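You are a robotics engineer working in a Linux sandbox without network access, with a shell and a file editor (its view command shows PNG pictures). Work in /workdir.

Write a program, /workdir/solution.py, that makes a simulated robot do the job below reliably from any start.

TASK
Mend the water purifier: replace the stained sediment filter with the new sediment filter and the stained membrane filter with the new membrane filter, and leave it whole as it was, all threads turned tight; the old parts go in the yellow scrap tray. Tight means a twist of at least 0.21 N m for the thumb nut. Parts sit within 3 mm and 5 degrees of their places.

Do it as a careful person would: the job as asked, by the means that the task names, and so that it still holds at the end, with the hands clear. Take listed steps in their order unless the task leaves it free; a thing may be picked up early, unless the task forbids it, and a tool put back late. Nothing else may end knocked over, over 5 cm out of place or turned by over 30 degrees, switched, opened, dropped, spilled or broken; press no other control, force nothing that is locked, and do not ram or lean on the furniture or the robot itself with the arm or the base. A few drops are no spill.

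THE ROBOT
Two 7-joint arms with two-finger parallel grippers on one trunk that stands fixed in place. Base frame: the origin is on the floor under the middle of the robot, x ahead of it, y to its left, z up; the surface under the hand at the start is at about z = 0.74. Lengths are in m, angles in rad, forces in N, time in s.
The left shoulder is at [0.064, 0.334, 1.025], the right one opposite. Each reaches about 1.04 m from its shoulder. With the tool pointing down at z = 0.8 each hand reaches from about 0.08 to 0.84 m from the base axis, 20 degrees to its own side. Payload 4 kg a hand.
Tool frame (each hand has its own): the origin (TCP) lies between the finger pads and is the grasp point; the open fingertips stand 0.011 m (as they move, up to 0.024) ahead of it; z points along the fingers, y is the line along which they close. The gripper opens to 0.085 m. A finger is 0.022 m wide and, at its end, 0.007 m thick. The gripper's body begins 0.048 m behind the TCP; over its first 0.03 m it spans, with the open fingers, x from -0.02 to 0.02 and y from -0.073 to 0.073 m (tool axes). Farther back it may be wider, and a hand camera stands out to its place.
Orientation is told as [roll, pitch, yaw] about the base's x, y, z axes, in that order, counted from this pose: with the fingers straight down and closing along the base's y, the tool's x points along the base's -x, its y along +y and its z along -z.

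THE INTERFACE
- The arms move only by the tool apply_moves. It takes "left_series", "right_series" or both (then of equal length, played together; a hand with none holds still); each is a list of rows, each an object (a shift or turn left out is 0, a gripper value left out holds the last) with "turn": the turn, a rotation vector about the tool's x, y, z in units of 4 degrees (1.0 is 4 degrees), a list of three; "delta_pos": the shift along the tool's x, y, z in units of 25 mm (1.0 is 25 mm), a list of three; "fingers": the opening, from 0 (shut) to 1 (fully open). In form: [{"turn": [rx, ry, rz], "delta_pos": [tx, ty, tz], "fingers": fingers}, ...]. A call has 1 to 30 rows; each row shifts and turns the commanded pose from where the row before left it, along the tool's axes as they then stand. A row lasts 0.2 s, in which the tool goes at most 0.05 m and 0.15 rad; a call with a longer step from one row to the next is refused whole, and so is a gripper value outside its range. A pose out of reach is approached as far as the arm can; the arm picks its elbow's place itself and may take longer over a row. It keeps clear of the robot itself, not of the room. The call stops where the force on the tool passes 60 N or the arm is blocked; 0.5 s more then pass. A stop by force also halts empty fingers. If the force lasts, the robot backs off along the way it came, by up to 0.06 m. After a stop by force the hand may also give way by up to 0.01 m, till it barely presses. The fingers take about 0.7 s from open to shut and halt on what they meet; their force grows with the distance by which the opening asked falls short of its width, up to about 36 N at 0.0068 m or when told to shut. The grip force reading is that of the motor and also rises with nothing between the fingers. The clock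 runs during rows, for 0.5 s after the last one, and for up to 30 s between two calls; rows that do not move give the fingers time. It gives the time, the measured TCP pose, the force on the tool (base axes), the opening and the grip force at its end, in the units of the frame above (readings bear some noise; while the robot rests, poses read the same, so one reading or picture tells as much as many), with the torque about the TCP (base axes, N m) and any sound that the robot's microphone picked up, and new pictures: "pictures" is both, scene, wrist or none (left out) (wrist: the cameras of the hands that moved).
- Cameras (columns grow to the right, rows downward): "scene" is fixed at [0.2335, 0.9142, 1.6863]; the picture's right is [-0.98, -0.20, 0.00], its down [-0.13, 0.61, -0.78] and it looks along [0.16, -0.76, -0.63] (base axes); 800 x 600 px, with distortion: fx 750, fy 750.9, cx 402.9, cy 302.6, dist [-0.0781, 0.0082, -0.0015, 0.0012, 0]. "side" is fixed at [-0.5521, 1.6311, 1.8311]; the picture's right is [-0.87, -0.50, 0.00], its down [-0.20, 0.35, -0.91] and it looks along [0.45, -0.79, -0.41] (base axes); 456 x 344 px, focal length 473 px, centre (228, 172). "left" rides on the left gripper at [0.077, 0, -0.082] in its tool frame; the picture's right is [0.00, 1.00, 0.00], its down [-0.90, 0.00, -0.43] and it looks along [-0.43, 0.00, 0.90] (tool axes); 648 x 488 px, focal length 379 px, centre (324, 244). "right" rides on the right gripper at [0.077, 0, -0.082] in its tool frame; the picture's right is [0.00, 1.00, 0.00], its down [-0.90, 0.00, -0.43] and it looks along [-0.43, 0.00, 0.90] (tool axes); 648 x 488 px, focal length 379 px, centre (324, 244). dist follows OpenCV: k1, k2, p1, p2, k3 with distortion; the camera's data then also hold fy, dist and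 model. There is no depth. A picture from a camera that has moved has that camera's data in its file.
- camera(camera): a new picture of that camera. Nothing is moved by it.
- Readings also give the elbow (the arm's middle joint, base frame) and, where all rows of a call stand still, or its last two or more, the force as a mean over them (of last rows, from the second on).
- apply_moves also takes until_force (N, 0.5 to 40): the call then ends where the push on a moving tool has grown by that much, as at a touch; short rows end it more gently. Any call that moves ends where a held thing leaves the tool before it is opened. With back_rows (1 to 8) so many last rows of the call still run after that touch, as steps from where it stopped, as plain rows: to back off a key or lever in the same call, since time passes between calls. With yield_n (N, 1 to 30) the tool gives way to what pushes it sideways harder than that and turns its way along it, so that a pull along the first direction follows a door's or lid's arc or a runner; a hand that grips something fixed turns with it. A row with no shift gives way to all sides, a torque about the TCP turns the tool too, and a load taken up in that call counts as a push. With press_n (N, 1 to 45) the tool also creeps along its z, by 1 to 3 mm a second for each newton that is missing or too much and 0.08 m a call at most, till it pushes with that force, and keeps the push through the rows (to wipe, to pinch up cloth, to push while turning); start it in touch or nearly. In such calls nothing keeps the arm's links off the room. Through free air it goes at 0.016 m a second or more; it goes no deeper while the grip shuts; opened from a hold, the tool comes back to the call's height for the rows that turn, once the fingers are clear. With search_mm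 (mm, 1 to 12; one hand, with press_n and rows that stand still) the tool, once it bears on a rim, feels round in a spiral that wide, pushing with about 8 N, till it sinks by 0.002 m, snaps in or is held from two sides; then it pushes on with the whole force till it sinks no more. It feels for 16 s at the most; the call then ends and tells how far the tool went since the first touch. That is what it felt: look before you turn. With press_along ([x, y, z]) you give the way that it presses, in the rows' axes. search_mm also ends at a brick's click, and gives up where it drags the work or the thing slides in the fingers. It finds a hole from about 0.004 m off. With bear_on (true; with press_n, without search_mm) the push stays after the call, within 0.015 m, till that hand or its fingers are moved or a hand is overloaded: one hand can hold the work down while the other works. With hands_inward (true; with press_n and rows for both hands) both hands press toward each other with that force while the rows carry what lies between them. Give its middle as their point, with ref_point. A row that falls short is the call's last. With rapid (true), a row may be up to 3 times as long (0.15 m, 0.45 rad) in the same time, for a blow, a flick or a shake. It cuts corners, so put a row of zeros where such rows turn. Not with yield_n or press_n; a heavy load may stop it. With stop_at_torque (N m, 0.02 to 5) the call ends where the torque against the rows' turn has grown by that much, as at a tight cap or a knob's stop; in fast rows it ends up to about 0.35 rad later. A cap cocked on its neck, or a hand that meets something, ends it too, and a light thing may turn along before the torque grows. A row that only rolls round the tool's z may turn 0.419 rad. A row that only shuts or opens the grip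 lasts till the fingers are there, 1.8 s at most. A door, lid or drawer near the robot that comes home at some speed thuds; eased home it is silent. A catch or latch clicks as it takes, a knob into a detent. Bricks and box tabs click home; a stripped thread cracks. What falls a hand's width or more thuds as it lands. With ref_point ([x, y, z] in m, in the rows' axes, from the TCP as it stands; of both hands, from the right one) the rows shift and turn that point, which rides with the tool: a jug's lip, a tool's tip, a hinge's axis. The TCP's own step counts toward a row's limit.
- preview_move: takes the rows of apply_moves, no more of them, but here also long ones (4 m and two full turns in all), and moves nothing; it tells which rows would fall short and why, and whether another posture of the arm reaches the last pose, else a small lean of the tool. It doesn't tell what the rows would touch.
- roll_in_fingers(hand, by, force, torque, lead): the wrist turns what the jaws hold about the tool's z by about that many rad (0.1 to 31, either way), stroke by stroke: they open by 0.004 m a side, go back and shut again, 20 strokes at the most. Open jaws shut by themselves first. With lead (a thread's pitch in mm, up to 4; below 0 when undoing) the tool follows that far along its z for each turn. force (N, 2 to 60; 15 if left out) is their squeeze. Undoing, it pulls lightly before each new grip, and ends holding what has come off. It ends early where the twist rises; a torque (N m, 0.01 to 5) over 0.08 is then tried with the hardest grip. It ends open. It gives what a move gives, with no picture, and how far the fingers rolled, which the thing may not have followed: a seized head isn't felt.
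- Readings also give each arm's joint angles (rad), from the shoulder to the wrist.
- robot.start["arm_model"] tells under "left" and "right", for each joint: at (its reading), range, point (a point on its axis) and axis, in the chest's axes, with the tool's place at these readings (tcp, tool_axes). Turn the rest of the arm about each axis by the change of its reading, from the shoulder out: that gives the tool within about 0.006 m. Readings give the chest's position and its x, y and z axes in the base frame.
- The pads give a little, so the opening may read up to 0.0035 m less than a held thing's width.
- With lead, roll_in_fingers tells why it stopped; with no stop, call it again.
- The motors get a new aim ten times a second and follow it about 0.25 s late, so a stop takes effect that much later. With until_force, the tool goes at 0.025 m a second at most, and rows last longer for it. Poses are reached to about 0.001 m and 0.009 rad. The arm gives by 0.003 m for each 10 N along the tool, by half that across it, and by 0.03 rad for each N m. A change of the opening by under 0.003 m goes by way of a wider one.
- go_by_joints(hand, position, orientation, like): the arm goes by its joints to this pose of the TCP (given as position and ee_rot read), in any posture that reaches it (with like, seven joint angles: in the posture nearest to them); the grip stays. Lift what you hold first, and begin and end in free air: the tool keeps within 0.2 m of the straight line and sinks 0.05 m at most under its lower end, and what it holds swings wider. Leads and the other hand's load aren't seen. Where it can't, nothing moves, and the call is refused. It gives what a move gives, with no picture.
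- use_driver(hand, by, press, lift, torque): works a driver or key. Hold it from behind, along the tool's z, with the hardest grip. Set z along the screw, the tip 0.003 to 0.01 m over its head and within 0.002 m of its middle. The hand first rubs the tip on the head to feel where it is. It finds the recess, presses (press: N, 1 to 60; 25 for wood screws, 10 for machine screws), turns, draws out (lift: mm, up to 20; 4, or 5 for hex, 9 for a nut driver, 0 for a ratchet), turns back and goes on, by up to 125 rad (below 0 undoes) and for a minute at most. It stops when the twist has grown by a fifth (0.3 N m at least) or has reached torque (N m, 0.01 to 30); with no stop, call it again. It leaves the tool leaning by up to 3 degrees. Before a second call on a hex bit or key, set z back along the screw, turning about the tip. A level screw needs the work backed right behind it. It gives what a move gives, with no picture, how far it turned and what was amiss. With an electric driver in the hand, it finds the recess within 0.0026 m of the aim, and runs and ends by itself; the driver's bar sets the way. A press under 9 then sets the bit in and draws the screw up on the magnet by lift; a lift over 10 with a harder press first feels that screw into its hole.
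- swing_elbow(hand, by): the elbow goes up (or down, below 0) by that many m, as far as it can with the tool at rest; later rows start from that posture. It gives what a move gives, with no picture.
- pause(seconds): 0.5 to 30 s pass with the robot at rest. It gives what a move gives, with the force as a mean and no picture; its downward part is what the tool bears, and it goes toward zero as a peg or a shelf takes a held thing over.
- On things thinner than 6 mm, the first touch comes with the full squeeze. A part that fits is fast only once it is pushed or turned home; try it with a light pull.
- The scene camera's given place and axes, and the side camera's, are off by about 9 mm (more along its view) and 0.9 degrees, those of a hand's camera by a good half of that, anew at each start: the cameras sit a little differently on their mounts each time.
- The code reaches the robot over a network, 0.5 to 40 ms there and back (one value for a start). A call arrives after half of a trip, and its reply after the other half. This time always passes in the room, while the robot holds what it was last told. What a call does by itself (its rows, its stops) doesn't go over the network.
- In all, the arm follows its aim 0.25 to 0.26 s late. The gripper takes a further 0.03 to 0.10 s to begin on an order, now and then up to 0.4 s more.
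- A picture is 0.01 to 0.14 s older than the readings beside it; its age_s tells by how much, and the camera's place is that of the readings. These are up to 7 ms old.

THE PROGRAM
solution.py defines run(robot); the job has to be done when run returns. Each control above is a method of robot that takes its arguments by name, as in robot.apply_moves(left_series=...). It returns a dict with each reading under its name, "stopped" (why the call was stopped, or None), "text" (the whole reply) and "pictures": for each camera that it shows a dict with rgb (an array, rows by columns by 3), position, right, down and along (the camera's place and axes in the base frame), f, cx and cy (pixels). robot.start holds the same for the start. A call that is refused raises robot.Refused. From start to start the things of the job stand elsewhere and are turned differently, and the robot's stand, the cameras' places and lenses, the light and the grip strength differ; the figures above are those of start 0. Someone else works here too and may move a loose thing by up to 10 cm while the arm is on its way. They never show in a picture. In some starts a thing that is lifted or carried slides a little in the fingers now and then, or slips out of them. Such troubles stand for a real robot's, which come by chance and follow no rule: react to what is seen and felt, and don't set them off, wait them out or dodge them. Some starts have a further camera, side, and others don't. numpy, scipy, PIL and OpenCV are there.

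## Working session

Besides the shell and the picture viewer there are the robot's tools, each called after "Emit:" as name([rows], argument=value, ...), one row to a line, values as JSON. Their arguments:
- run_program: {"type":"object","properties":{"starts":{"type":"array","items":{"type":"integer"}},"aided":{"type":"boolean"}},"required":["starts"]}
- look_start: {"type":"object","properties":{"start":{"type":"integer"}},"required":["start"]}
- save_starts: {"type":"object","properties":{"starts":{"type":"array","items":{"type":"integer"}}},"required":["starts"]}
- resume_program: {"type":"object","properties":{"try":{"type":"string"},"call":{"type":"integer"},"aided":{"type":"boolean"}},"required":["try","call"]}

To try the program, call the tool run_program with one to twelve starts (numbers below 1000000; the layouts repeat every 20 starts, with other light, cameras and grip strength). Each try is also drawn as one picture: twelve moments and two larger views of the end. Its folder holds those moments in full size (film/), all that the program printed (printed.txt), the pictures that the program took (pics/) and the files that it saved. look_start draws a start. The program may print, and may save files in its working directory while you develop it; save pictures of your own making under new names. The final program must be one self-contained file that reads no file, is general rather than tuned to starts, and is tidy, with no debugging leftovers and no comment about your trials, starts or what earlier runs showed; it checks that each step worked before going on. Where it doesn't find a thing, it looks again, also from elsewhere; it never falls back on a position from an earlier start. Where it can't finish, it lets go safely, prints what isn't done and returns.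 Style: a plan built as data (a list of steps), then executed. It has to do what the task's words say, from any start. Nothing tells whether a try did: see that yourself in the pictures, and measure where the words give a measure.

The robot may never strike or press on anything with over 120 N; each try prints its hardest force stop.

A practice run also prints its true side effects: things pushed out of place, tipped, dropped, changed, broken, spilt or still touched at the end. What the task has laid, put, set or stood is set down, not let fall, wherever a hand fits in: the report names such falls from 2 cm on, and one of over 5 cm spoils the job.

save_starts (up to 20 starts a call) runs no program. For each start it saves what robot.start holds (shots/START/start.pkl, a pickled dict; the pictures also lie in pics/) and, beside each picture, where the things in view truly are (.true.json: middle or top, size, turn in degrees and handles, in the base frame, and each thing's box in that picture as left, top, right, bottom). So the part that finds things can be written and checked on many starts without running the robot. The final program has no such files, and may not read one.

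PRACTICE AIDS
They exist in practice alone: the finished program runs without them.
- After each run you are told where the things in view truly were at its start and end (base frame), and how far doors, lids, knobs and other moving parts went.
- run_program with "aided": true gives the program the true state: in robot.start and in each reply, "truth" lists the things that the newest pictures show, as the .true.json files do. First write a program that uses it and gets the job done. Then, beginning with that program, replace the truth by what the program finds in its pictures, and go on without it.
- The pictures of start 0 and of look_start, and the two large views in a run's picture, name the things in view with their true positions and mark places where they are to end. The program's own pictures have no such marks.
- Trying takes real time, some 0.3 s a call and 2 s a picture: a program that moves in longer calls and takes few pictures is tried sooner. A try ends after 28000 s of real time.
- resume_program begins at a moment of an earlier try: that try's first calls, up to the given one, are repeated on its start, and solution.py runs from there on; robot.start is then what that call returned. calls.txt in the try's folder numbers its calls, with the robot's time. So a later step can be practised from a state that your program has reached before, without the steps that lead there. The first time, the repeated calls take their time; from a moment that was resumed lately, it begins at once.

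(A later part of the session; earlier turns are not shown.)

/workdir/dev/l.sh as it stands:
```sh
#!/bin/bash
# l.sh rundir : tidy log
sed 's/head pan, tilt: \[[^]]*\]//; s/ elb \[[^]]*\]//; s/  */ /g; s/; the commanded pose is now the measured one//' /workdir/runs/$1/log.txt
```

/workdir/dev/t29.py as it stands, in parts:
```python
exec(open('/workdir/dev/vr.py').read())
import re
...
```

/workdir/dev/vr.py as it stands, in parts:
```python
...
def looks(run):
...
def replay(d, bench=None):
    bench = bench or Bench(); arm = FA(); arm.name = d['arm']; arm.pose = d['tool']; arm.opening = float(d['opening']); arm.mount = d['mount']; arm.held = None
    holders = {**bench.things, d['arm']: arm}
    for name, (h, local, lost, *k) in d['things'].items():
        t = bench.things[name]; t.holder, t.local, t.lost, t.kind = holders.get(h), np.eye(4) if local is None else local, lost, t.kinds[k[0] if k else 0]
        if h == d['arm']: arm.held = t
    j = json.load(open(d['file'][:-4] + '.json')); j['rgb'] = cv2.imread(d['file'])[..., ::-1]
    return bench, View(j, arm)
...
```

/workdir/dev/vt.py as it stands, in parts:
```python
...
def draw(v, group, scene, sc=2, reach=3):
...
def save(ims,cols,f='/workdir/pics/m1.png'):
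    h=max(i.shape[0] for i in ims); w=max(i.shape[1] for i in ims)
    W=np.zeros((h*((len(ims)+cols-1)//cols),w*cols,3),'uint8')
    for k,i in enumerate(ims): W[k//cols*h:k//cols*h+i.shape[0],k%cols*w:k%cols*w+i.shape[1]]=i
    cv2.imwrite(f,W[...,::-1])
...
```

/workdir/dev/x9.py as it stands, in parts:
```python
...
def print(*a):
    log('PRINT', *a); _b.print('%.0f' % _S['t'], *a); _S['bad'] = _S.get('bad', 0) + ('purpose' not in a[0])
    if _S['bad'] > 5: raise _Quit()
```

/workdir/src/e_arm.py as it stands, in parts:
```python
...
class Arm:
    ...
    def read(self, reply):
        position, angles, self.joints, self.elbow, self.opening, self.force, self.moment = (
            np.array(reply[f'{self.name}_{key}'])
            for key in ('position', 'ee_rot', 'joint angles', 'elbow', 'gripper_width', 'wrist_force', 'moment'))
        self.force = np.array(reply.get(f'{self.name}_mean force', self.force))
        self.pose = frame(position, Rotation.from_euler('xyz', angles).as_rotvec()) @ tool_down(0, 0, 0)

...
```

Emit:
run_program(starts=[1,4,7,14,2,9,13,15,3,6,10], aided=true)

```text
start 1: the program ran to its end; ended at 409 s after 139 calls; force stops 0; side effects: wp filter0 is still touched; wp link0 is still touched; picture: runs/031_start1/film.png
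truly, at the start (base frame, m): purifier base middle [0.518, -0.078, 0.829], turned -156.0 degrees; sediment filter middle [0.366, 0.105, 0.816], turned 93.0 degrees; carbon filter middle [0.552, -0.063, 0.846], turned -156.0 degrees; membrane filter middle [0.513, 0.149, 0.816], turned -25.0 degrees; polishing filter middle [0.414, -0.124, 0.846], turned -156.0 degrees; clamp plate middle [0.518, -0.078, 0.912], turned -156.0 degrees; link pipe middle [0.587, -0.047, 0.923], turned -156.0 degrees; link pipe middle [0.448, -0.109, 0.923], turned -156.0 degrees; thumb nut middle [0.664, -0.013, 0.914], turned -156.0 degrees; thumb nut middle [0.371, -0.143, 0.914], turned -156.0 degrees; stained sediment filter middle [0.622, -0.032, 0.846], turned -156.0 degrees; stained membrane filter middle [0.483, -0.093, 0.846], turned -156.0 degrees; scrap top [0.489, -0.3, 0.744], turned -85.0 degrees; yellow scrap tray middle [0.489, -0.3, 0.762], turned -85.0 degrees
truly, at the end (base frame, m): purifier base middle [0.518, -0.078, 0.829], turned -156.0 degrees; sediment filter middle [0.366, 0.105, 0.816], turned 93.0 degrees; carbon filter middle [0.552, -0.063, 0.846], turned -156.0 degrees; membrane filter middle [0.513, 0.149, 0.816], turned -25.0 degrees; polishing filter middle [0.414, -0.124, 0.846], turned -156.0 degrees; clamp plate middle [0.518, -0.078, 0.912], turned -156.0 degrees; link pipe middle [0.363, -0.035, 0.829], turned -150.0 degrees; link pipe middle [0.449, -0.109, 0.923], turned -156.0 degrees; thumb nut middle [0.664, -0.013, 0.914], turned -156.0 degrees; thumb nut middle [0.372, -0.143, 0.914], turned -156.0 degrees; stained sediment filter middle [0.622, -0.032, 0.846], turned -156.0 degrees; stained membrane filter middle [0.483, -0.093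, 0.846], turned -156.0 degrees; scrap top [0.489, -0.3, 0.744], turned -85.0 degrees; yellow scrap tray middle [0.489, -0.3, 0.762], turned -85.0 degrees; yellow spark button middle [0.38, 0.295, 0.753], turned -90.0 degrees; blue lock grip middle [0.475, 0.29, 0.752], turned -90.0 degrees
8 survey: go_by_joints was refused: it found no way there; nothing moved
149 tip: tipped on purpose
314 lay_aside: stopped in row 10 (right hand): the arm was blocked (forearm on something outside); the commanded pose is now the measured one
337 lay_aside: stopped in row 8 (right hand): the arm was blocked (forearm on something outside); the commanded pose is now the measured one
362 lay_aside: stopped in row 9 (right hand): the arm was blocked (forearm on something outside); the commanded pose is now the measured one
387 lay_aside: the right hand met something on its way down
409 lay_aside: the right hand met something on its way down

start 4: the program ran to its end; ended at 1413 s after 520 calls; force stops 0; side effects: none; picture: runs/031_start4/film.png
truly, at the start (base frame, m): purifier base middle [0.52, -0.16, 0.829], turned -105.0 degrees; sediment filter middle [0.364, -0.157, 0.816], turned -22.0 degrees; carbon filter middle [0.53, -0.123, 0.846], turned -105.0 degrees; membrane filter middle [0.33, -0.006, 0.816], turned 20.0 degrees; polishing filter middle [0.49, -0.27, 0.846], turned -105.0 degrees; clamp plate middle [0.52, -0.16, 0.912], turned -105.0 degrees; link pipe middle [0.54, -0.086, 0.923], turned -105.0 degrees; link pipe middle [0.5, -0.233, 0.923], turned -105.0 degrees; thumb nut middle [0.562, -0.005, 0.914], turned -105.0 degrees; thumb nut middle [0.478, -0.314, 0.914], turned -105.0 degrees; stained sediment filter middle [0.55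, -0.05, 0.846], turned -105.0 degrees; stained membrane filter middle [0.51, -0.196, 0.846], turned -105.0 degrees; scrap top [0.484, -0.456, 0.744], turned -83.0 degrees; purifier leaflet middle [0.752, -0.117, 0.873], turned -85.0 degrees; black can cover middle [0.5, 0.205, 0.762], turned -90.0 degrees; blue lock grip middle [0.375, 0.19, 0.752], turned -90.0 degrees
truly, at the end (base frame, m): purifier base middle [0.52, -0.16, 0.829], turned -105.0 degrees; sediment filter middle [0.364, -0.157, 0.816], turned -22.0 degrees; carbon filter middle [0.53, -0.123, 0.846], turned -105.0 degrees; membrane filter middle [0.33, -0.006, 0.816], turned 20.0 degrees; polishing filter middle [0.49, -0.27, 0.846], turned -105.0 degrees; clamp plate middle [0.52, -0.16, 0.912], turned -105.0 degrees; link pipe middle [0.442, 0.032, 0.749], turned -135.0 degrees; link pipe middle [0.5, -0.233, 0.923], turned -105.0 degrees; thumb nut middle [0.562, -0.005, 0.914], turned -105.0 degrees; thumb nut middle [0.478, -0.314, 0.914], turned -105.0 degrees; stained sediment filter middle [0.55, -0.05, 0.846], turned -105.0 degrees; stained membrane filter middle [0.51, -0.196, 0.846], turned -105.0 degrees; scrap top [0.484, -0.456, 0.744], turned -83.0 degrees; black can cover middle [0.5, 0.205, 0.762], turned -90.0 degrees; purifier leaflet middle [0.752, -0.117, 0.873], turned -85.0 degrees; blue lock grip middle [0.375, 0.19, 0.752], turned -90.0 degrees
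146 tip: tipped on purpose
763 lay_aside: the first pipe is not where it was set down
1384 lay_aside: the first pipe does not stand up

start 7: the program ran to its end; ended at 1365 s after 520 calls; force stops 0; side effects: wp link0 is still touched; picture: runs/031_start7/film.png
truly, at the start (base frame, m): purifier base middle [0.479, -0.105, 0.829], turned -131.0 degrees; sediment filter middle [0.467, 0.116, 0.816], turned 9.0 degrees; carbon filter middle [0.504, -0.076, 0.846], turned -131.0 degrees; membrane filter middle [0.507, 0.203, 0.816], turned -37.0 degrees; polishing filter middle [0.405, -0.191, 0.846], turned -131.0 degrees; clamp plate middle [0.479, -0.105, 0.912], turned -131.0 degrees; link pipe middle [0.528, -0.047, 0.923], turned -131.0 degrees; link pipe middle [0.429, -0.163, 0.923], turned -131.0 degrees; thumb nut middle [0.583, 0.016, 0.914], turned -131.0 degrees; thumb nut middle [0.375, -0.226, 0.914], turned -131.0 degrees; stained sediment filter middle [0.553, -0.018, 0.846], turned -131.0 degrees; stained membrane filter middle [0.454, -0.134, 0.846], turned -131.0 degrees; scrap top [0.425, -0.392, 0.744], turned -92.0 degrees; purifier leaflet middle [0.788, 0.084, 0.873], turned -87.0 degrees; black can cover middle [0.55, 0.305, 0.762], turned -90.0 degrees; yellow scrap tray middle [0.425, -0.392, 0.762], turned -92.0 degrees
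truly, at the end (base frame, m): purifier base middle [0.479, -0.105, 0.829], turned -131.0 degrees; sediment filter middle [0.467, 0.116, 0.816], turned 9.0 degrees; carbon filter middle [0.504, -0.076, 0.846], turned -131.0 degrees; membrane filter middle [0.507, 0.203, 0.816], turned -37.0 degrees; polishing filter middle [0.405, -0.191, 0.846], turned -131.0 degrees; clamp plate middle [0.479, -0.105, 0.912], turned -131.0 degrees; link pipe middle [0.37, -0.042, 0.795], turned -150.0 degrees; link pipe middle [0.429, -0.163, 0.923], turned -131.0 degrees; thumb nut middle [0.583, 0.016, 0.914], turned -131.0 degrees; thumb nut middle [0.375, -0.226, 0.914], turned -131.0 degrees; stained sediment filter middle [0.553, -0.018, 0.846], turned -131.0 degrees; stained membrane filter middle [0.454, -0.134, 0.846], turned -131.0 degrees; scrap top [0.425, -0.392, 0.744], turned -92.0 degrees; blue lock grip middle [0.425, 0.29, 0.752], turned -90.0 degrees; yellow spark button middle [0.33, 0.295, 0.753], turned -90.0 degrees; yellow scrap tray middle [0.425, -0.392, 0.762], turned -92.0 degrees
146 tip: tipped on purpose
296 lay_aside: stopped in row 19 (right hand): the arm was blocked (forearm on something outside); the commanded pose is now the measured one
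488 lay_aside: the first pipe is not where it was set down
545 lay_aside: the first pipe is not where it was
791 lay_aside: the first pipe is not where it was set down

start 14: the program ran to its end; ended at 695 s after 250 calls; force stops 0; side effects: none; picture: runs/031_start14/film.png
truly, at the start (base frame, m): purifier base middle [0.444, -0.081, 0.829], turned -47.0 degrees; sediment filter middle [0.321, 0.194, 0.816], turned 6.0 degrees; carbon filter middle [0.418, -0.053, 0.846], turned -47.0 degrees; membrane filter middle [0.433, 0.149, 0.816], turned -111.0 degrees; polishing filter middle [0.522, -0.164, 0.846], turned -47.0 degrees; clamp plate middle [0.444, -0.081, 0.912], turned -47.0 degrees; link pipe middle [0.392, -0.025, 0.923], turned -47.0 degrees; link pipe middle [0.496, -0.136, 0.923], turned -47.0 degrees; thumb nut middle [0.334, 0.036, 0.914], turned -47.0 degrees; thumb nut middle [0.553, -0.197, 0.914], turned -47.0 degrees; stained sediment filter middle [0.366, 0.003, 0.846], turned -47.0 degrees; stained membrane filter middle [0.47, -0.108, 0.846], turned -47.0 degrees; scrap top [0.425, -0.369, 0.744], turned -107.0 degrees; yellow scrap tray middle [0.425, -0.369, 0.762], turned -107.0 degrees; blue lock grip middle [0.425, 0.29, 0.752], turned -90.0 degrees; black can cover middle [0.55, 0.305, 0.762], turned -90.0 degrees
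truly, at the end (base frame, m): purifier base middle [0.444, -0.081, 0.829], turned -47.0 degrees; sediment filter middle [0.321, 0.194, 0.816], turned 6.0 degrees; carbon filter middle [0.418, -0.053, 0.846], turned -47.0 degrees; membrane filter middle [0.433, 0.149, 0.816], turned -111.0 degrees; polishing filter middle [0.522, -0.164, 0.846], turned -47.0 degrees; clamp plate middle [0.444, -0.081, 0.912], turned -47.0 degrees; link pipe middle [0.648, -0.279, 0.749], turned -180.0 degrees; link pipe middle [0.495, -0.137, 0.923], turned -47.0 degrees; thumb nut middle [0.334, 0.036, 0.914], turned -47.0 degrees; thumb nut middle [0.553, -0.197, 0.914], turned -47.0 degrees; stained sediment filter middle [0.366, 0.003, 0.846], turned -47.0 degrees; stained membrane filter middle [0.469, -0.109, 0.846], turned -47.0 degrees; scrap top [0.425, -0.369, 0.744], turned -107.0 degrees; purifier leaflet middle [0.795, -0.009, 0.873], turned -88.0 degrees; yellow scrap tray middle [0.425, -0.369, 0.762], turned -107.0 degrees; orange gas can middle [0.41, 0.425, 0.805], turned -90.0 degrees
160 in tip: the first pipe is not where it was set down
160 tip: tipped on purpose
298 lay_aside: the first pipe met something on its way down
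325 lay_aside: stopped in row 28 (right hand): the arm was blocked (forearm on something outside); the commanded pose is now the measured one
351 lay_aside: stopped in row 26 (right hand): the arm was blocked (forearm on something outside); the commanded pose is now the measured one
543 lay_aside: the first pipe is not where it was set down
694 lay_aside: the first pipe is not where it was set down

start 2: the program ran to its end; ended at 289 s after 160 calls; force stops 0; side effects: wp link0 is still touched; wp nut1 is still touched; picture: runs/031_start2/film.png
truly, at the start (base frame, m): purifier base middle [0.42, -0.062, 0.829], turned -86.0 degrees; sediment filter middle [0.584, -0.053, 0.816], turned -85.0 degrees; carbon filter middle [0.417, -0.024, 0.846], turned -86.0 degrees; membrane filter middle [0.607, 0.123, 0.816], turned -86.0 degrees; polishing filter middle [0.428, -0.175, 0.846], turned -86.0 degrees; clamp plate middle [0.42, -0.062, 0.912], turned -86.0 degrees; link pipe middle [0.414, 0.014, 0.923], turned -86.0 degrees; link pipe middle [0.426, -0.137, 0.923], turned -86.0 degrees; thumb nut middle [0.407, 0.098, 0.914], turned -86.0 degrees; thumb nut middle [0.432, -0.221, 0.914], turned -86.0 degrees; stained sediment filter middle [0.411, 0.052, 0.846], turned -86.0 degrees; stained membrane filter middle [0.423, -0.099, 0.846], turned -86.0 degrees; scrap top [0.434, -0.374, 0.744], turned -99.0 degrees
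truly, at the end (base frame, m): purifier base middle [0.42, -0.062, 0.829], turned -86.0 degrees; sediment filter middle [0.584, -0.053, 0.816], turned -85.0 degrees; carbon filter middle [0.417, -0.023, 0.846], turned -86.0 degrees; membrane filter middle [0.607, 0.123, 0.816], turned -86.0 degrees; polishing filter middle [0.428, -0.175, 0.846], turned -86.0 degrees; clamp plate middle [0.42, -0.061, 0.912], turned -86.0 degrees; link pipe middle [0.414, 0.015, 0.923], turned -86.0 degrees; link pipe middle [0.426, -0.137, 0.923], turned -85.0 degrees; thumb nut middle [0.407, 0.098, 0.914], turned -86.0 degrees; thumb nut middle [0.644, -0.386, 0.8], turned 63.0 degrees; stained sediment filter middle [0.411, 0.052, 0.846], turned -86.0 degrees; stained membrane filter middle [0.423, -0.099, 0.846], turned -86.0 degrees; scrap top [0.434, -0.374, 0.744], turned -99.0 degrees; yellow scrap tray middle [0.434, -0.374, 0.762], turned -99.0 degrees; orange gas can middle [0.46, 0.425, 0.805], turned -90.0 degrees; purifier leaflet middle [0.781, 0.019, 0.873], turned -94.0 degrees
289 in tip: the right arm fell short

start 9: the program ran to its end; ended at 543 s after 204 calls; force stops 0; side effects: none; picture: runs/031_start9/film.png
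truly, at the start (base frame, m): purifier base middle [0.413, -0.071, 0.829], turned -59.0 degrees; sediment filter middle [0.354, 0.172, 0.816], turned -88.0 degrees; carbon filter middle [0.393, -0.038, 0.846], turned -59.0 degrees; membrane filter middle [0.46, 0.204, 0.816], turned 21.0 degrees; polishing filter middle [0.473, -0.168, 0.846], turned -59.0 degrees; clamp plate middle [0.413, -0.071, 0.912], turned -59.0 degrees; link pipe middle [0.374, -0.006, 0.923], turned -59.0 degrees; link pipe middle [0.453, -0.135, 0.923], turned -59.0 degrees; thumb nut middle [0.33, 0.066, 0.914], turned -59.0 degrees; thumb nut middle [0.497, -0.207, 0.914], turned -59.0 degrees; stained sediment filter middle [0.354, 0.027, 0.846], turned -59.0 degrees; stained membrane filter middle [0.433, -0.103, 0.846], turned -59.0 degrees; scrap top [0.488, -0.367, 0.744], turned -102.0 degrees; yellow scrap tray middle [0.488, -0.367, 0.762], turned -102.0 degrees; yellow spark button middle [0.33, 0.295, 0.753], turned -90.0 degrees; blue lock grip middle [0.425, 0.29, 0.752], turned -90.0 degrees
truly, at the end (base frame, m): purifier base middle [0.413, -0.071, 0.829], turned -59.0 degrees; sediment filter middle [0.354, 0.172, 0.816], turned -88.0 degrees; carbon filter middle [0.393, -0.038, 0.846], turned -59.0 degrees; membrane filter middle [0.46, 0.204, 0.816], turned 21.0 degrees; polishing filter middle [0.473, -0.168, 0.846], turned -59.0 degrees; clamp plate middle [0.413, -0.071, 0.912], turned -59.0 degrees; link pipe middle [0.374, -0.006, 0.923], turned -59.0 degrees; link pipe middle [0.453, -0.135, 0.923], turned -58.0 degrees; thumb nut middle [0.33, 0.066, 0.914], turned -59.0 degrees; thumb nut middle [0.62, -0.117, 0.749], turned 95.0 degrees; stained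 sediment filter middle [0.354, 0.027, 0.846], turned -59.0 degrees; stained membrane filter middle [0.433, -0.103, 0.846], turned -59.0 degrees; scrap top [0.488, -0.367, 0.744], turned -102.0 degrees; orange gas can middle [0.41, 0.425, 0.805], turned -90.0 degrees; green battery middle [0.355, 0.36, 0.765], turned -90.0 degrees; pot support middle [0.333, 0.535, 0.764], turned 0.0 degrees
278 in tip: the second nut is not where it was set down
278 tip: tipped on purpose
384 tip: tipped on purpose
486 in tip: the second nut is not where it was set down
486 tip: tipped on purpose
543 The purifier is mended.

start 13: the program ran to its end; ended at 1193 s after 461 calls; force stops 0; side effects: none; picture: runs/031_start13/film.png
truly, at the start (base frame, m): purifier base middle [0.506, -0.091, 0.829], turned -88.0 degrees; sediment filter middle [0.469, 0.183, 0.816], turned 13.0 degrees; carbon filter middle [0.505, -0.053, 0.846], turned -88.0 degrees; membrane filter middle [0.337, -0.007, 0.816], turned -155.0 degrees; polishing filter middle [0.509, -0.205, 0.846], turned -88.0 degrees; clamp plate middle [0.506, -0.091, 0.912], turned -88.0 degrees; link pipe middle [0.504, -0.015, 0.923], turned -88.0 degrees; link pipe middle [0.508, -0.167, 0.923], turned -88.0 degrees; thumb nut middle [0.502, 0.069, 0.914], turned -88.0 degrees; thumb nut middle [0.511, -0.251, 0.914], turned -88.0 degrees; stained sediment filter middle [0.503, 0.023, 0.846], turned -88.0 degrees; stained membrane filter middle [0.507, -0.129, 0.846], turned -88.0 degrees; scrap top [0.559, -0.372, 0.744], turned -93.0 degrees
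truly, at the end (base frame, m): purifier base middle [0.506, -0.091, 0.829], turned -88.0 degrees; sediment filter middle [0.469, 0.183, 0.816], turned 13.0 degrees; carbon filter middle [0.505, -0.053, 0.846], turned -88.0 degrees; membrane filter middle [0.336, -0.007, 0.816], turned -155.0 degrees; polishing filter middle [0.509, -0.205, 0.846], turned -88.0 degrees; clamp plate middle [0.507, -0.091, 0.912], turned -88.0 degrees; link pipe middle [0.504, -0.015, 0.923], turned -88.0 degrees; link pipe middle [0.508, -0.167, 0.923], turned -88.0 degrees; thumb nut middle [0.502, 0.069, 0.914], turned -88.0 degrees; thumb nut middle [0.306, -0.248, 0.749], turned 46.0 degrees; stained sediment filter middle [0.503, 0.023, 0.846], turned -88.0 degrees; stained membrane filter middle [0.507, -0.129, 0.846], turned -88.0 degrees; scrap top [0.559, -0.372, 0.744], turned -93.0 degrees; orange gas can middle [0.41, 0.425, 0.805], turned -90.0 degrees; green battery middle [0.355, 0.36, 0.765], turned -90.0 degrees; pot support middle [0.333, 0.535, 0.764], turned 0.0 degrees
286 in tip: the second nut is not where it was set down
286 tip: tipped on purpose
388 in tip: the second nut is not where it was set down
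388 tip: tipped on purpose
498 tip: tipped on purpose
916 lay_aside: the right hand met something on its way down
1099 lay_aside: the second nut is not where it was
1193 The purifier is mended.

start 15: the program ran to its end; ended at 578 s after 290 calls; force stops 0; side effects: wp filter1 is still touched; wp plate is still touched; picture: runs/031_start15/film.png
truly, at the start (base frame, m): purifier base middle [0.513, -0.142, 0.829], turned -99.0 degrees; sediment filter middle [0.396, 0.141, 0.816], turned -132.0 degrees; carbon filter middle [0.519, -0.104, 0.846], turned -99.0 degrees; membrane filter middle [0.528, 0.111, 0.816], turned 20.0 degrees; polishing filter middle [0.496, -0.254, 0.846], turned -99.0 degrees; clamp plate middle [0.513, -0.142, 0.912], turned -99.0 degrees; link pipe middle [0.524, -0.066, 0.923], turned -99.0 degrees; link pipe middle [0.502, -0.217, 0.923], turned -99.0 degrees; thumb nut middle [0.537, 0.017, 0.914], turned -99.0 degrees; thumb nut middle [0.489, -0.3, 0.914], turned -99.0 degrees; stained sediment filter middle [0.53, -0.029, 0.846], turned -99.0 degrees; stained membrane filter middle [0.507, -0.179, 0.846], turned -99.0 degrees; scrap top [0.375, -0.441, 0.744], turned -94.0 degrees; blue lock grip middle [0.425, 0.24, 0.752], turned -90.0 degrees; yellow scrap tray middle [0.375, -0.441, 0.762], turned -94.0 degrees; black can cover middle [0.55, 0.255, 0.762], turned -90.0 degrees
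truly, at the end (base frame, m): purifier base middle [0.513, -0.142, 0.829], turned -99.0 degrees; sediment filter middle [0.396, 0.141, 0.816], turned -132.0 degrees; carbon filter middle [0.52, -0.104, 0.846], turned -99.0 degrees; membrane filter middle [0.528, 0.111, 0.816], turned 20.0 degrees; polishing filter middle [0.496, -0.254, 0.846], turned -99.0 degrees; clamp plate middle [0.72, -0.449, 0.795], turned 15.0 degrees; link pipe middle [0.622, -0.25, 0.755], turned -105.0 degrees; link pipe middle [0.577, -0.394, 0.755], turned -120.0 degrees; thumb nut middle [0.298, 0.11, 0.749], turned 66.0 degrees; thumb nut middle [0.631, -0.43, 0.749], turned -35.0 degrees; stained sediment filter middle [0.53, -0.029, 0.846], turned -99.0 degrees; stained membrane filter middle [0.507, -0.179, 0.846], turned -99.0 degrees; yellow scrap tray middle [0.375, -0.441, 0.762], turned -94.0 degrees; orange gas can middle [0.41, 0.375, 0.805], turned -90.0 degrees; purifier leaflet middle [0.817, -0.014, 0.873], turned -92.0 degrees; green battery middle [0.355, 0.31, 0.765], turned -90.0 degrees
578 in tip: stopped in row 9 (right hand): the arm was blocked (forearm on something outside); the commanded pose is now the measured one

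start 3: the program ran to its end; ended at 618 s after 281 calls; force stops 0; side effects: none; picture: runs/031_start3/film.png
truly, at the start (base frame, m): purifier base middle [0.463, -0.13, 0.829], turned -131.0 degrees; sediment filter middle [0.257, -0.034, 0.816], turned 173.0 degrees; carbon filter middle [0.488, -0.101, 0.846], turned -131.0 degrees; membrane filter middle [0.304, 0.128, 0.816], turned -134.0 degrees; polishing filter middle [0.389, -0.216, 0.846], turned -131.0 degrees; clamp plate middle [0.463, -0.13, 0.912], turned -131.0 degrees; link pipe middle [0.513, -0.072, 0.923], turned -131.0 degrees; link pipe middle [0.414, -0.187, 0.923], turned -131.0 degrees; thumb nut middle [0.568, -0.008, 0.914], turned -131.0 degrees; thumb nut middle [0.359, -0.251, 0.914], turned -131.0 degrees; stained sediment filter middle [0.538, -0.043, 0.846], turned -131.0 degrees; stained membrane filter middle [0.439, -0.158, 0.846], turned -131.0 degrees; scrap top [0.467, -0.42, 0.744], turned -95.0 degrees; black can cover middle [0.5, 0.255, 0.762], turned -90.0 degrees; blue lock grip middle [0.375, 0.24, 0.752], turned -90.0 degrees; yellow scrap tray middle [0.467, -0.42, 0.762], turned -95.0 degrees
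truly, at the end (base frame, m): purifier base middle [0.463, -0.129, 0.829], turned -131.0 degrees; sediment filter middle [0.257, -0.034, 0.816], turned 173.0 degrees; carbon filter middle [0.488, -0.101, 0.846], turned -131.0 degrees; membrane filter middle [0.304, 0.128, 0.816], turned -134.0 degrees; polishing filter middle [0.389, -0.216, 0.846], turned -131.0 degrees; clamp plate middle [0.55, 0.141, 0.757], turned -150.0 degrees; link pipe middle [0.551, -0.223, 0.755], turned -105.0 degrees; link pipe middle [0.667, -0.422, 0.755], turned -135.0 degrees; thumb nut middle [0.424, 0.129, 0.749], turned -43.0 degrees; thumb nut middle [0.497, -0.252, 0.749], turned -167.0 degrees; stained sediment filter middle [0.538, -0.043, 0.846], turned -131.0 degrees; stained membrane filter middle [0.439, -0.158, 0.846], turned -131.0 degrees; scrap top [0.467, -0.42, 0.744], turned -95.0 degrees; orange gas can middle [0.36, 0.375, 0.805], turned -90.0 degrees; pot support middle [0.283, 0.485, 0.764], turned 0.0 degrees; green battery middle [0.305, 0.31, 0.765], turned -90.0 degrees
562 in tip: the clamp plate is not where it was set down
562 tip: tipped on purpose
618 The purifier is mended.

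start 6: the program ran to its end; ended at 535 s after 192 calls; force stops 0; side effects: none; picture: runs/031_start6/film.png
truly, at the start (base frame, m): purifier base middle [0.57, -0.176, 0.829], turned -58.0 degrees; sediment filter middle [0.365, -0.027, 0.816], turned -127.0 degrees; carbon filter middle [0.549, -0.144, 0.846], turned -58.0 degrees; membrane filter middle [0.599, 0.056, 0.816], turned -176.0 degrees; polishing filter middle [0.63, -0.272, 0.846], turned -58.0 degrees; clamp plate middle [0.57, -0.176, 0.912], turned -58.0 degrees; link pipe middle [0.529, -0.112, 0.923], turned -58.0 degrees; link pipe middle [0.61, -0.24, 0.923], turned -58.0 degrees; thumb nut middle [0.484, -0.041, 0.914], turned -58.0 degrees; thumb nut middle [0.655, -0.311, 0.914], turned -58.0 degrees; stained sediment filter middle [0.509, -0.08, 0.846], turned -58.0 degrees; stained membrane filter middle [0.59, -0.208, 0.846], turned -58.0 degrees; scrap top [0.535, -0.459, 0.744], turned -96.0 degrees; black can cover middle [0.6, 0.205, 0.762], turned -90.0 degrees; blue lock grip middle [0.475, 0.19, 0.752], turned -90.0 degrees; yellow spark button middle [0.38, 0.195, 0.753], turned -90.0 degrees
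truly, at the end (base frame, m): purifier base middle [0.57, -0.176, 0.829], turned -58.0 degrees; sediment filter middle [0.488, -0.454, 0.82], turned 172.0 degrees; carbon filter middle [0.549, -0.144, 0.846], turned -58.0 degrees; membrane filter middle [0.599, 0.056, 0.816], turned -176.0 degrees; polishing filter middle [0.63, -0.272, 0.846], turned -58.0 degrees; clamp plate middle [0.57, -0.176, 0.912], turned -58.0 degrees; link pipe middle [0.375, -0.183, 0.755], turned -91.0 degrees; link pipe middle [0.529, -0.112, 0.923], turned -58.0 degrees; thumb nut middle [0.484, -0.041, 0.914], turned -58.0 degrees; thumb nut middle [0.655, -0.311, 0.914], turned -58.0 degrees; stained sediment filter middle [0.509, -0.08, 0.846], turned -58.0 degrees; stained membrane filter middle [0.59, -0.208, 0.846], turned -58.0 degrees; scrap top [0.535, -0.459, 0.744], turned -96.0 degrees; black can cover middle [0.6, 0.205, 0.762], turned -90.0 degrees; blue lock grip middle [0.475, 0.19, 0.752], turned -90.0 degrees; yellow spark button middle [0.38, 0.195, 0.753], turned -90.0 degrees
49 on purpose: belief shifted purifier
88 lay_aside: the purifier is not where it was
203 on purpose: belief shifted purifier
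229 put_in: the first pipe is not where it was
364 put_in: the purifier is not where it was
401 on purpose: belief shifted scrap tray
442 scrap: the scrap tray is not where it was
479 on purpose: belief shifted new membrane filter
521 scrap: the new membrane filter is not where it was
535 scrap: the new membrane filter is not where it was

start 10: the program ran to its end; ended at 319 s after 151 calls; force stops 0; side effects: none; picture: runs/031_start10/film.png
truly, at the start (base frame, m): purifier base middle [0.528, -0.059, 0.829], turned -123.0 degrees; sediment filter middle [0.373, 0.222, 0.816], turned -87.0 degrees; carbon filter middle [0.549, -0.027, 0.846], turned -123.0 degrees; membrane filter middle [0.333, -0.123, 0.816], turned -177.0 degrees; polishing filter middle [0.465, -0.154, 0.846], turned -123.0 degrees; clamp plate middle [0.528, -0.059, 0.912], turned -123.0 degrees; link pipe middle [0.57, 0.004, 0.923], turned -123.0 degrees; link pipe middle [0.486, -0.123, 0.923], turned -123.0 degrees; thumb nut middle [0.616, 0.074, 0.914], turned -123.0 degrees; thumb nut middle [0.44, -0.193, 0.914], turned -123.0 degrees; stained sediment filter middle [0.591, 0.036, 0.846], turned -123.0 degrees; stained membrane filter middle [0.507, -0.091, 0.846], turned -123.0 degrees; scrap top [0.487, -0.363, 0.744], turned -84.0 degrees; blue lock grip middle [0.425, 0.29, 0.752], turned -90.0 degrees; yellow spark button middle [0.33, 0.295, 0.753], turned -90.0 degrees; black can cover middle [0.55, 0.305, 0.762], turned -90.0 degrees
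truly, at the end (base frame, m): purifier base middle [0.528, -0.059, 0.829], turned -123.0 degrees; sediment filter middle [0.533, -0.348, 0.82], turned -147.0 degrees; carbon filter middle [0.549, -0.027, 0.846], turned -123.0 degrees; membrane filter middle [0.437, -0.369, 0.82], turned 138.0 degrees; polishing filter middle [0.465, -0.154, 0.846], turned -123.0 degrees; clamp plate middle [0.528, -0.059, 0.912], turned -123.0 degrees; link pipe middle [0.57, 0.005, 0.923], turned -123.0 degrees; link pipe middle [0.486, -0.123, 0.923], turned -123.0 degrees; thumb nut middle [0.616, 0.074, 0.914], turned -123.0 degrees; thumb nut middle [0.44, -0.193, 0.914], turned -123.0 degrees; stained sediment filter middle [0.591, 0.036, 0.846], turned -123.0 degrees; stained membrane filter middle [0.507, -0.091, 0.846], turned -123.0 degrees; scrap top [0.487, -0.363, 0.744], turned -84.0 degrees; orange gas can middle [0.41, 0.425, 0.805], turned -90.0 degrees; green battery middle [0.355, 0.36, 0.765], turned -90.0 degrees; pot support middle [0.333, 0.535, 0.764], turned 0.0 degrees
54 on purpose: belief shifted purifier
89 lay_aside: the purifier is not where it was
141 on purpose: belief shifted purifier
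168 put_in: the purifier is not where it was
207 on purpose: belief shifted scrap tray
241 scrap: the scrap tray is not where it was
262 on purpose: belief shifted new membrane filter
269 scrap: the new membrane filter is not where it was
319 The purifier is mended.
```

```bash
cd /workdir; dev/l.sh 031_start4 | awk '/STEP 2 /,0' | awk '/ fit /{last=$0; next} {if(last)print last; last=""; print}' | sed -n '24,52p' | cut -c1-170; grep -h "blocked" runs/031_start{1,7,14,15}/log.txt | grep -v PRINT | sed 's/  */ /g; s/ F \[.*elb/ elb/' | cut -c1-130; grep -h "out of reach" runs/031_start2/log.txt | sed 's/  */ /g' | cut -c1-330
```

```text
 85 254.7 r joints [432.1 46.1 990.4] rot [0.0, 0.0, -2.868] F [0.5, -0.3, 0.7] M [0.03, -0.02, 0.02] w 0.0402
 86 255.6 r grip [432.1 46.1 990.4] rot [0.0, 0.0, -2.868] F [0.0, 0.2, -0.3] M [0.0, -0.02, -0.01] w 0.0278
 88 256.6 LOOK right 
 88 256.6 fit new membrane filter sup 0.68 moved [0.6 0.2 0. ] at [329.9 -5.9 740. ] 0.0 err [-0.1 0.1 -0. ] 0.0 tilt 0
 89 262.7 r rows25 until_force=5 [432.5 45.6 866.4] rot [0.002, -0.004, -2.883] F [-0.1, -0.3, 0.0] M [0.04, -0.06, -0.01] w 0.0278
 91 263.8 LOOK right 
 91 263.8 fit first pipe' sup 0.65 moved [0. 0.1 0. ] at [432.8 49.6 740. ] -165.2 err [-0.2 -0.2 0.6] -0.2 tilt 90
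 92 267.1 r rows12 until_force=5 [434.6 46.1 810.8] rot [-0.197, 0.0, -2.885] F [0.1, 0.4, 0.0] M [0.04, -0.03, -0.02] w 0.0278
 93 269.6 r rows10 until_force=5 [433.6 45.7 767.4] rot [-0.197, 0.0, -2.885] F [-0.6, 0.0, 0.7] M [-0.02, 0.01, -0.05] w 0.0278
 94 270.8 r grip [433.6 45.7 767.5] rot [-0.197, 0.002, -2.885] F [0.5, 0.0, 0.8] M [0.01, -0.02, -0.02] w 0.0141
 95 272.7 r rows7 until_force=12 [433.1 46.3 798.5] rot [-0.197, 0.0, -2.885] F [0.3, 0.3, 0.0] M [0.03, 0.0, -0.01] w 0.0141
 96 274.8 r rows8 [432.3 46.1 989. ] rot [-0.197, 0.0, -2.885] F [0.1, 0.2, -0.8] M [0.01, -0.02, 0.0] w 0.0141
 97 275.8 r rows2 [432.9 46.2 989.6] rot [0.003, 0.002, -2.888] F [0.4, 0.8, -0.3] M [0.03, 0.03, 0.0] w 0.0141
 98 280.2 r joints [432.4 38.7 990. ] rot [0.002, 0.0, -2.355] F [-0.8, -1.1, -0.3] M [0.0, 0.01, -0.01] w 0.0141
 100 281.2 LOOK right held first pipe err [ 0.5 -0.1 -1.8] 0.0 tilt 90
 101 284.2 r rows11 [432.6 38.4 990.2] rot [1.049, 0.004, -2.358] F [-0.3, -0.5, -0.1] M [-0.01, 0.01, 0.02] w 0.0141
 102 290.7 r rows30 until_force=5 [432.2 37.7 840.9] rot [1.049, 0.002, -2.358] F [0.2, 0.6, -0.8] M [0.0, 0.03, -0.01] w 0.0141
 103 292.5 r rows6 until_force=5 [432.5 38.4 811.8] rot [1.047, 0.003, -2.358] F [0.0, -0.4, -0.6] M [0.01, -0.04, -0.01] w 0.0141
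 104 295.9 r rows30 until_force=3 [433.5 37.7 773.5] rot [1.047, 0.001, -2.358] F [-0.1, -0.1, 0.2] M [-0.04, 0.02, -0.01] w 0.0141 FORCE
 105 296.8 r grip [433.4 37.7 773.5] rot [1.047, 0.001, -2.358] F [0.3, 0.0, -0.5] M [-0.05, -0.01, 0.01] w 0.019
 106 301.5 r rows21 [408.7 62. 793.3] rot [1.047, 0.001, -2.358] F [0.7, -0.3, 0.4] M [0.0, 0.03, 0.0] w 0.019
 107 303.7 r rows8 [410.2 60.7 990.3] rot [1.044, 0.002, -2.358] F [-0.4, -0.2, 0.0] M [-0.02, 0.0, 0.01] w 0.019
 108 306.6 r rows11 [409. 61.8 989. ] rot [0.004, 0.002, -2.354] F [0.5, -0.5, 0.7] M [0.01, -0.04, -0.03] w 0.019
 110 307.6 LOOK right 
 110 307.6 fit first pipe sup 0.42 moved [ 2. 1.6 -0. ] at [445.1 29.9 740. ] -135.8 err [ 4.1 -1.1 5.5] -0.8 tilt 90
 111 315.1 r joints [ 376.2 39.9 1039.9] rot [0.004, 0.0, -0.145] F [0.0, 0.6, -0.2] M [-0.02, -0.03, -0.01] w 0.019
 113 316.1 LOOK right 
 114 321.7 r joints [ 457. 98.5 1040.1] rot [0.002, -0.002, -1.747] F [-0.4, -0.5, 0.4] M [0.03, -0.01, -0.03] w 0.019
 116 322.8 LOOK right 
 106 314.1 r rows30 until_force=3 [ 685.1 -401.8 806.5] rot [1.027, 0.037, -3.14] elb [ 38 -6 103] the right forearm leant on some
 115 337.1 r rows30 until_force=3 [ 664.9 -429.6 810.5] rot [1.028, 0.038, -3.14] elb [ 37 -5 103] the right forearm leant on some
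 124 362.1 r rows30 until_force=3 [ 724.3 -422.1 810.7] rot [1.037, 0.04, -2.882] elb [ 37 -4 102] the right forearm leant on some
 105 296.4 r rows30 until_force=3 [ 629.8 -382.8 777.8] rot [1.028, 0.036, -3.136] elb [ 34 -1 101] the right forearm leant on som
 113 325.4 r rows30 until_force=3 [ 648.1 -380.4 787.1] rot [1.026, 0.03, -3.137] elb [ 35 -2 101] the right forearm leant on some
 121 350.7 r rows30 until_force=3 [ 648.7 -406.3 792.2] rot [1.026, 0.03, -3.133] elb [ 35 -3 101] the right forearm leant on some
 290 577.5 r rows30 until_force=3 [ 713.6 -430.8 804.4] rot [-1.085, -0.038, 0.262] elb [ 36 -3 100] the right forearm leant on so
```

```bash
cd /workdir; dev/l.sh 031_start6 | awk '/STEP 3 /,0' | grep "PRINT\|STEP\|LOOK\| fit " | awk '/ fit /{ if ($0 ~ /sup 0\.[4-9]/) print; next} {print}' | grep -v "LOOK right $" | cut -c1-150 | head -60
```

```text
 73 202.7 STEP 3 shift purifier -0.06 0.05 cpu 75
 73 202.7 PRINT on purpose: belief shifted purifier
 73 202.7 STEP 4 put_in first pipe cpu 75
 77 214.6 fit first pipe sup 0.61 moved [ 0.3 0.6 -0. ] at [ 451.8 -239.2 740. ] -90.4 err [ 0.8 1.8 -0.5] -0.4 tilt 0
 81 228.8 PRINT put_in: the first pipe is not where it was
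 91 256.5 fit first pipe sup 0.67 moved [ 3.7 -5.3 2.8] at [ 610.7 -240.3 907.8] -57.7 err [ 0.6 -0.1 -0.7] 0.3 tilt 0
 100 308.3 fit first pipe sup 0.40 moved [ 5.2 5.8 -0. ] at [ 669.2 -319.2 740. ] 32.4 err [ 59.2 -79.2 -168.5] -89.6 tilt 0
 100 308.3 fit first pipe sup 0.69 moved [-2.5 1. 3.4] at [ 610.5 -240. 908.4] -57.7 err [ 0.4 0.1 -0.1] 0.3 tilt 0
 104 348.7 fit scrap tray sup 0.67 moved [-0.8 0.4 -0. ] at [ 534.7 -457.9 740. ] 84.0 err [-0.3 1.1 18.5] -0.0 tilt None
 104 348.7 fit first pipe sup 0.47 moved [ 0.1 0.1 -0. ] at [ 610.6 -239.9 908.4] -57.8 err [ 0.5 0.2 -0.1] 0.2 tilt 0
 107 352.1 fit scrap tray sup 0.64 moved [-1. 0.4 -0. ] at [ 534.4 -457.9 740. ] 84.1 err [-0.6 1.1 18.5] 0.1 tilt None
 107 352.1 fit first pipe sup 0.63 moved [-0.4 0.4 -0. ] at [ 610.2 -239.5 908.4] -57.8 err [ 0.2 0.6 -0.1] 0.2 tilt 0
 107 352.1 fit first pipe sup 0.60 moved [ 0. 0.1 -0. ] at [ 610.2 -239.4 908.4] -57.8 err [ 0.2 0.7 -0.1] 0.2 tilt 0
 116 363.8 LOOK right held first pipe err [-0.2 0.4 -0.4] 0.1 tilt 0
 116 363.8 fit purifier sup 0.72 moved [20.7 8.1 -0. ] at [ 570.7 -175.9 740. ] -57.7 err [ 0.7 0.1 -0. ] 0.3 tilt 0
 116 363.8 fit purifier sup 0.72 moved [50.7 14.1 -0. ] at [ 570.7 -175.9 740. ] -57.7 err [ 0.7 0.1 -0. ] 0.3 tilt 0
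 116 363.8 fit purifier sup 0.72 moved [-9.3 -9.9 -0. ] at [ 570.7 -175.9 740. ] -57.7 err [ 0.7 0.1 -0. ] 0.3 tilt 0
 116 363.8 fit new sediment filter sup 0.65 moved [ 0. 0.1 -0. ] at [365.7 -27. 740. ] -0.0 err [ 0.7 0. -0. ] 0.0 tilt 0
 116 363.8 PRINT put_in: the purifier is not where it was
 119 371.1 LOOK right held first pipe err [ 0.2 0.3 -0.5] 0.1 tilt 0
 119 371.1 fit purifier sup 0.76 moved [-0.6 0.3 0. ] at [ 570.1 -175.6 740. ] -57.8 err [0.1 0.4 0. ] 0.2 tilt 0
 123 375.0 LOOK right held first pipe err [-0.8 0.2 -0.8] 0.1 tilt 0
 123 375.0 fit purifier sup 0.62 moved [ 0.2 -0.7 -0. ] at [ 570.3 -176.3 740. ] -57.8 err [ 0.3 -0.3 0. ] 0.2 tilt 0
 123 375.0 fit purifier sup 0.65 moved [-0.4 0.6 0. ] at [ 569.9 -175.7 740. ] -57.8 err [-0.1 0.3 0. ] 0.2 tilt 0
 137 400.1 STEP 5 shift scrap tray 0.07 0.05 cpu 167
 138 401.2 PRINT on purpose: belief shifted scrap tray
 138 401.2 STEP 6 scrap new sediment filter cpu 167
 143 407.3 fit new sediment filter sup 0.92 moved [-0.3 0.4 0. ] at [365.4 -26.7 740. ] -0.0 err [ 0.4 0.3 -0. ] 0.0 tilt 0
 147 416.8 fit new sediment filter sup 0.82 moved [0.1 0.1 0. ] at [365.5 -26.6 740. ] -0.0 err [0.5 0.4 0. ] 0.0 tilt 0
 147 416.8 fit new sediment filter sup 0.83 moved [-0. -0. 0.] at [365.5 -26.6 740. ] -0.0 err [0.5 0.4 0. ] 0.0 tilt 0
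 156 442.4 LOOK right held new sediment filter err [-0.9 -0.1 10.8] 0.0 tilt 1
 156 442.4 fit scrap tray sup 0.54 moved [-6.4 -2.4 -0. ] at [ 507.6 -480.4 740. ] -5.9 err [-27.4 -21.4 18.5] -89.9 tilt None
 156 442.4 fit scrap tray sup 0.87 moved [ 3.1 -4.1 0. ] at [ 535.1 -458.1 740. ] 84.2 err [ 0.1 0.9 18.5] 0.2 tilt None
 156 442.4 PRINT scrap: the scrap tray is not where it was
 159 463.0 LOOK right held new sediment filter err [ 0.4 0.8 10.6] 0.0 tilt 0
 159 463.0 fit scrap tray sup 0.95 moved [ 0.7 -0.3 0. ] at [ 535.8 -458.3 740. ] 84.0 err [ 0.8 0.7 18.5] -0.0 tilt None
 166 478.9 fit new sediment filter sup 0.84 moved [ 1.1 -0.5 0. ] at [ 488.8 -453.6 744. ] -120.1 err [0.8 0.4 0. ] 0.0 tilt 0
 166 478.9 STEP 7 shift new membrane filter -0.05 0.06 cpu 175
 166 478.9 PRINT on purpose: belief shifted new membrane filter
 166 478.9 STEP 8 scrap new membrane filter cpu 175
 173 495.4 LOOK left 
 176 501.8 LOOK left 
 179 508.2 LOOK left 
 179 508.2 fit purifier sup 0.48 moved [-0. -0. 0.] at [ 569.9 -175.7 740. ] -57.8 err [-0.1 0.3 0. ] 0.2 tilt 0
 184 520.8 LOOK left 
 184 520.8 fit new membrane filter sup 0.70 moved [-3.7 -0.6 -0. ] at [600.3 55.4 740. ] -0.0 err [ 1.3 -0.6 -0. ] 0.0 tilt 0
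 184 520.8 PRINT scrap: the new membrane filter is not where it was
 188 525.9 LOOK left 
 188 525.9 fit new membrane filter sup 0.56 moved [-0.6 0.1 -0. ] at [599.7 55.4 740. ] -0.0 err [ 0.7 -0.6 -0. ] 0.0 tilt 0
 192 535.3 LOOK left 
 192 535.3 PRINT scrap: the new membrane filter is not where it was
```

```bash
cd /workdir; for s in 9 13 3; do echo == $s; dev/l.sh 031_start$s | awk '/STEP 2 /,0' | grep "PRINT\|STEP\|held\| fit second nut\| fit clamp" | awk '/ fit /{ if ($0 ~ /sup 0\.[5-9]/ && $0 !~ /true -/) {k=$4 $5 $NF; if(k!=p) print $1,$4,$5,$7,$(NF-5),$(NF-4),$(NF-3),$NF; p=k}; next} {print}' | cut -c1-100 | tail -32; done; dev/l.sh 031_start6 | grep "^ *192 " | cut -c1-150; grep -h "rot \[1.0[45]" -B4 runs/031_start1/log.txt | grep elb | sed 's/  */ /g; s/ F \[.*elb/ elb/' | cut -c1-110 | head -6
cat > /tmp/v.py <<'EOF'
exec(open('/workdir/dev/vr.py').read())
L=looks('031_start6'); ims=[]
for n in (188,192):
    d=L[n]; b,v=replay(d); p=b.things['new membrane filter']; ims.append(draw(v,[p],b.scene,sc=1)); print(d['tool'][:3,3]*1000)
save(ims,2)
EOF
python3 /tmp/v.py
```

```text
== 9
 110 245.6 STEP 2 tip second nut 4 1 1.05 cpu 39
 113 252.2 LOOK right held second nut err [-2.8 4. 4.9] 0.0 tilt 0
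 123 277.7 PRINT in tip: the second nut is not where it was set down
 123 277.7 PRINT tip: tipped on purpose
132 second nut 0.57 [-122. -97.6 148.2] 0
132 second nut' 0.53 [-0.3 4. 5.5] 0
132 second nut'' 0.91 [0.4 0.2 6.4] 0
 132 293.5 STEP 3 lay_aside second nut cpu 69
 132 293.5 STEP 4 tip second nut 5 1 1.05 cpu 69
136 second nut 0.88 0.4 0.1 -0.2] 0
 148 358.0 LOOK right held second nut err [-2.4 4.5 3. ] 0.0 tilt 0
 158 384.3 PRINT tip: tipped on purpose
167 second nut' 0.59 [3.8 0.3 5.5] 0
167 second nut'' 0.92 0.2 -0.5 6.1] 0
 167 401.0 STEP 5 tip second nut 6 1 1.05 cpu 95
171 second nut 0.83 0.4 -0.7 -0.2] 0
 183 459.9 LOOK right held second nut err [-3.1 3.9 2.7] 0.0 tilt 1
 193 485.6 PRINT in tip: the second nut is not where it was set down
 193 485.6 PRINT tip: tipped on purpose
202 second nut' 0.53 [3.9 1.3 5.5] 0
202 second nut'' 0.90 [0.7 0.3 6.4] 0
 202 501.6 STEP 6 lay_aside second nut cpu 132
 202 501.6 STEP 7 withdraw cpu 132
 204 543.3 PRINT The purifier is mended.
== 13
229 second nut' 0.53 [-1.8 -0.7 0.5] 90
229 second nut'' 0.52 [0.9 3. 2.2] 90
 229 513.9 STEP 6 lay_aside second nut cpu 137
233 second nut' 0.62 [0.8 0.5 0.1] 90
 245 577.7 LOOK right held second nut err [ 0.7 -2.3 -0.1] 70.2 tilt 87
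 268 631.2 LOOK right held second nut err [-1.9 2.1 -2.4] 0.0 tilt 142
278 second nut 0.90 [-0.8 0.4 -0.3] 180
287 second nut' 0.56 1.7 -1. ] 180
291 second nut'' 0.85 [-0. -1.4 -0.2] 180
 302 730.4 LOOK right held second nut err [-0.3 2.1 -0.7] 0.0 tilt 180
 325 782.2 LOOK right held second nut err [ 0.2 0.2 -1. ] -67.1 tilt 125
335 second nut' 0.97 0.6 -0.6 0.5] 90
344 second nut 0.56 2.6 -4.3 -5.2] 90
344 second nut 0.53 13.9 -183.1 -14.3] 0
344 second nut' 0.62 1.4 -3.3 0.5] 90
344 second nut'' 0.50 [-0.4 -2.7 -5.2] 90
348 second nut' 0.57 1.4 -3. 0.5] 90
 359 875.7 LOOK right held second nut err [ 2.7 -2.4 1.1] 72.9 tilt 91
 374 915.9 PRINT lay_aside: the right hand met something on its way down
 391 965.9 LOOK right held second nut err [ 0.1 -0. 0.7] 89.3 tilt 89
 414 1018.2 LOOK right held second nut err [-0.8 1.3 -0.9] 0.0 tilt 35
424 second nut 0.91 0.6 -1.4 -0.3] 0
433 second nut' 0.92 [1.8 0.3 4.8] 0
433 second nut'' 0.56 [-0.7 -3.3 -0.2] 0
437 second nut 0.90 0.3 -1.7 -0.3] 0
 441 1099.3 PRINT lay_aside: the second nut is not where it was
451 second nut' 0.54 [-0.9 -3.7 5.5] 0
451 second nut'' 0.58 [213.8 28.8 155.2] 0
460 second nut' 0.55 0.7 -4.3 5.5] 0
460 second nut'' 0.67 [-0.4 -2.5 -0.2] 0
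 460 1162.4 STEP 7 withdraw cpu 269
 461 1192.8 PRINT The purifier is mended.
== 3
 48 132.5 STEP 2 lay_aside second pipe cpu 43
 64 165.9 LOOK right held second pipe err [ 0.9 0.8 -0.9] -0.3 tilt 0
 71 182.6 STEP 3 unscrew first nut cpu 58
 142 322.0 STEP 4 lay_aside first nut cpu 70
 147 332.3 LOOK right held first nut err [-0.1 0.1 0.6] 0.0 tilt 0
 154 348.6 STEP 5 unscrew second nut cpu 73
 233 485.4 STEP 6 lay_aside second nut cpu 76
 236 493.2 LOOK right held second nut err [-0.9 -0.3 -1.7] 0.0 tilt 0
243 second nut 0.77 0.8 1. -0.3] 0
 243 510.4 STEP 7 tip clamp plate 7 0 1.1 cpu 81
 260 536.2 LOOK right held clamp plate err [ 0. 2.3 -1.3] -0.1 tilt 0
 270 562.2 PRINT in tip: the clamp plate is not where it was set down
 270 562.2 PRINT tip: tipped on purpose
279 clamp plate 0.67 0.8 0. ] 0
 279 583.4 STEP 8 lay_aside clamp plate cpu 109
 279 583.4 STEP 9 withdraw cpu 109
 281 618.4 PRINT The purifier is mended.
 192 535.3 LOOK left 
 192 535.3 fit new membrane filter sup 0.35 moved [ 0.9 -0.2 0. ] at [600.7 55.3 740. ] -0.0 err [ 1.7 -0.7 0. ] 0.0 tilt 0
 192 535.3 fit new membrane filter sup 0.07 moved [-3. 6.1 0. ] at [619. 35.1 740. ] -0.0 err [ 20. -20.9 0. ] 0.0 tilt 0
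 192 535.3 fit new membrane filter sup 0.34 moved [-0.3 8.2 0. ] at [600.7 55.2 740. ] -0.0 err [ 1.7 -0.8 0. ] 0.0 tilt 0
 192 535.3 fit new membrane filter sup 0.12 moved [-3.8 6.9 0. ] at [567.2 92.9 740. ] 0.0 err [-31.8 36.9 0. ] 0.0 tilt 0
 192 535.3 fit new membrane filter sup 0.06 moved [ 1.9 14.1 -0. ] at [524.9 151.1 740. ] -0.0 err [-74.1 95.1 -0. ] 0.0 tilt 0
 192 535.3 PRINT scrap: the new membrane filter is not where it was
 192 535.3 END cpu 182
 99 295.4 r joints [ 564. -188.4 990.1] rot [-0.002, -0.002, -1.526] elb [ 26 -21 137]
 100 299.2 r joints [ 675.7 -408.3 989.7] rot [-0.004, 0.002, -3.14] elb [ 40 -26 127]
 103 303.3 r rows11 [ 675.7 -408.5 989.8] rot [1.053, 0.004, 3.141] elb [ 37 -7 113]
 104 309.8 r rows30 until_force=5 [ 675.6 -408.7 839. ] rot [1.051, 0.004, 3.141] elb [ 38 -5 104]
 105 311.6 r rows6 until_force=5 [ 676.6 -408.1 814. ] rot [1.047, 0.003, 3.142] elb [ 38 -6 102] the right fo
 108 318.9 r rows11 [ 685.4 -400.6 989.9] rot [0.004, -0.002, 3.081] elb [ 40 -27 126]
[ 600.7   55.3 1075.2]
[600.7  56.3 898.6]
```

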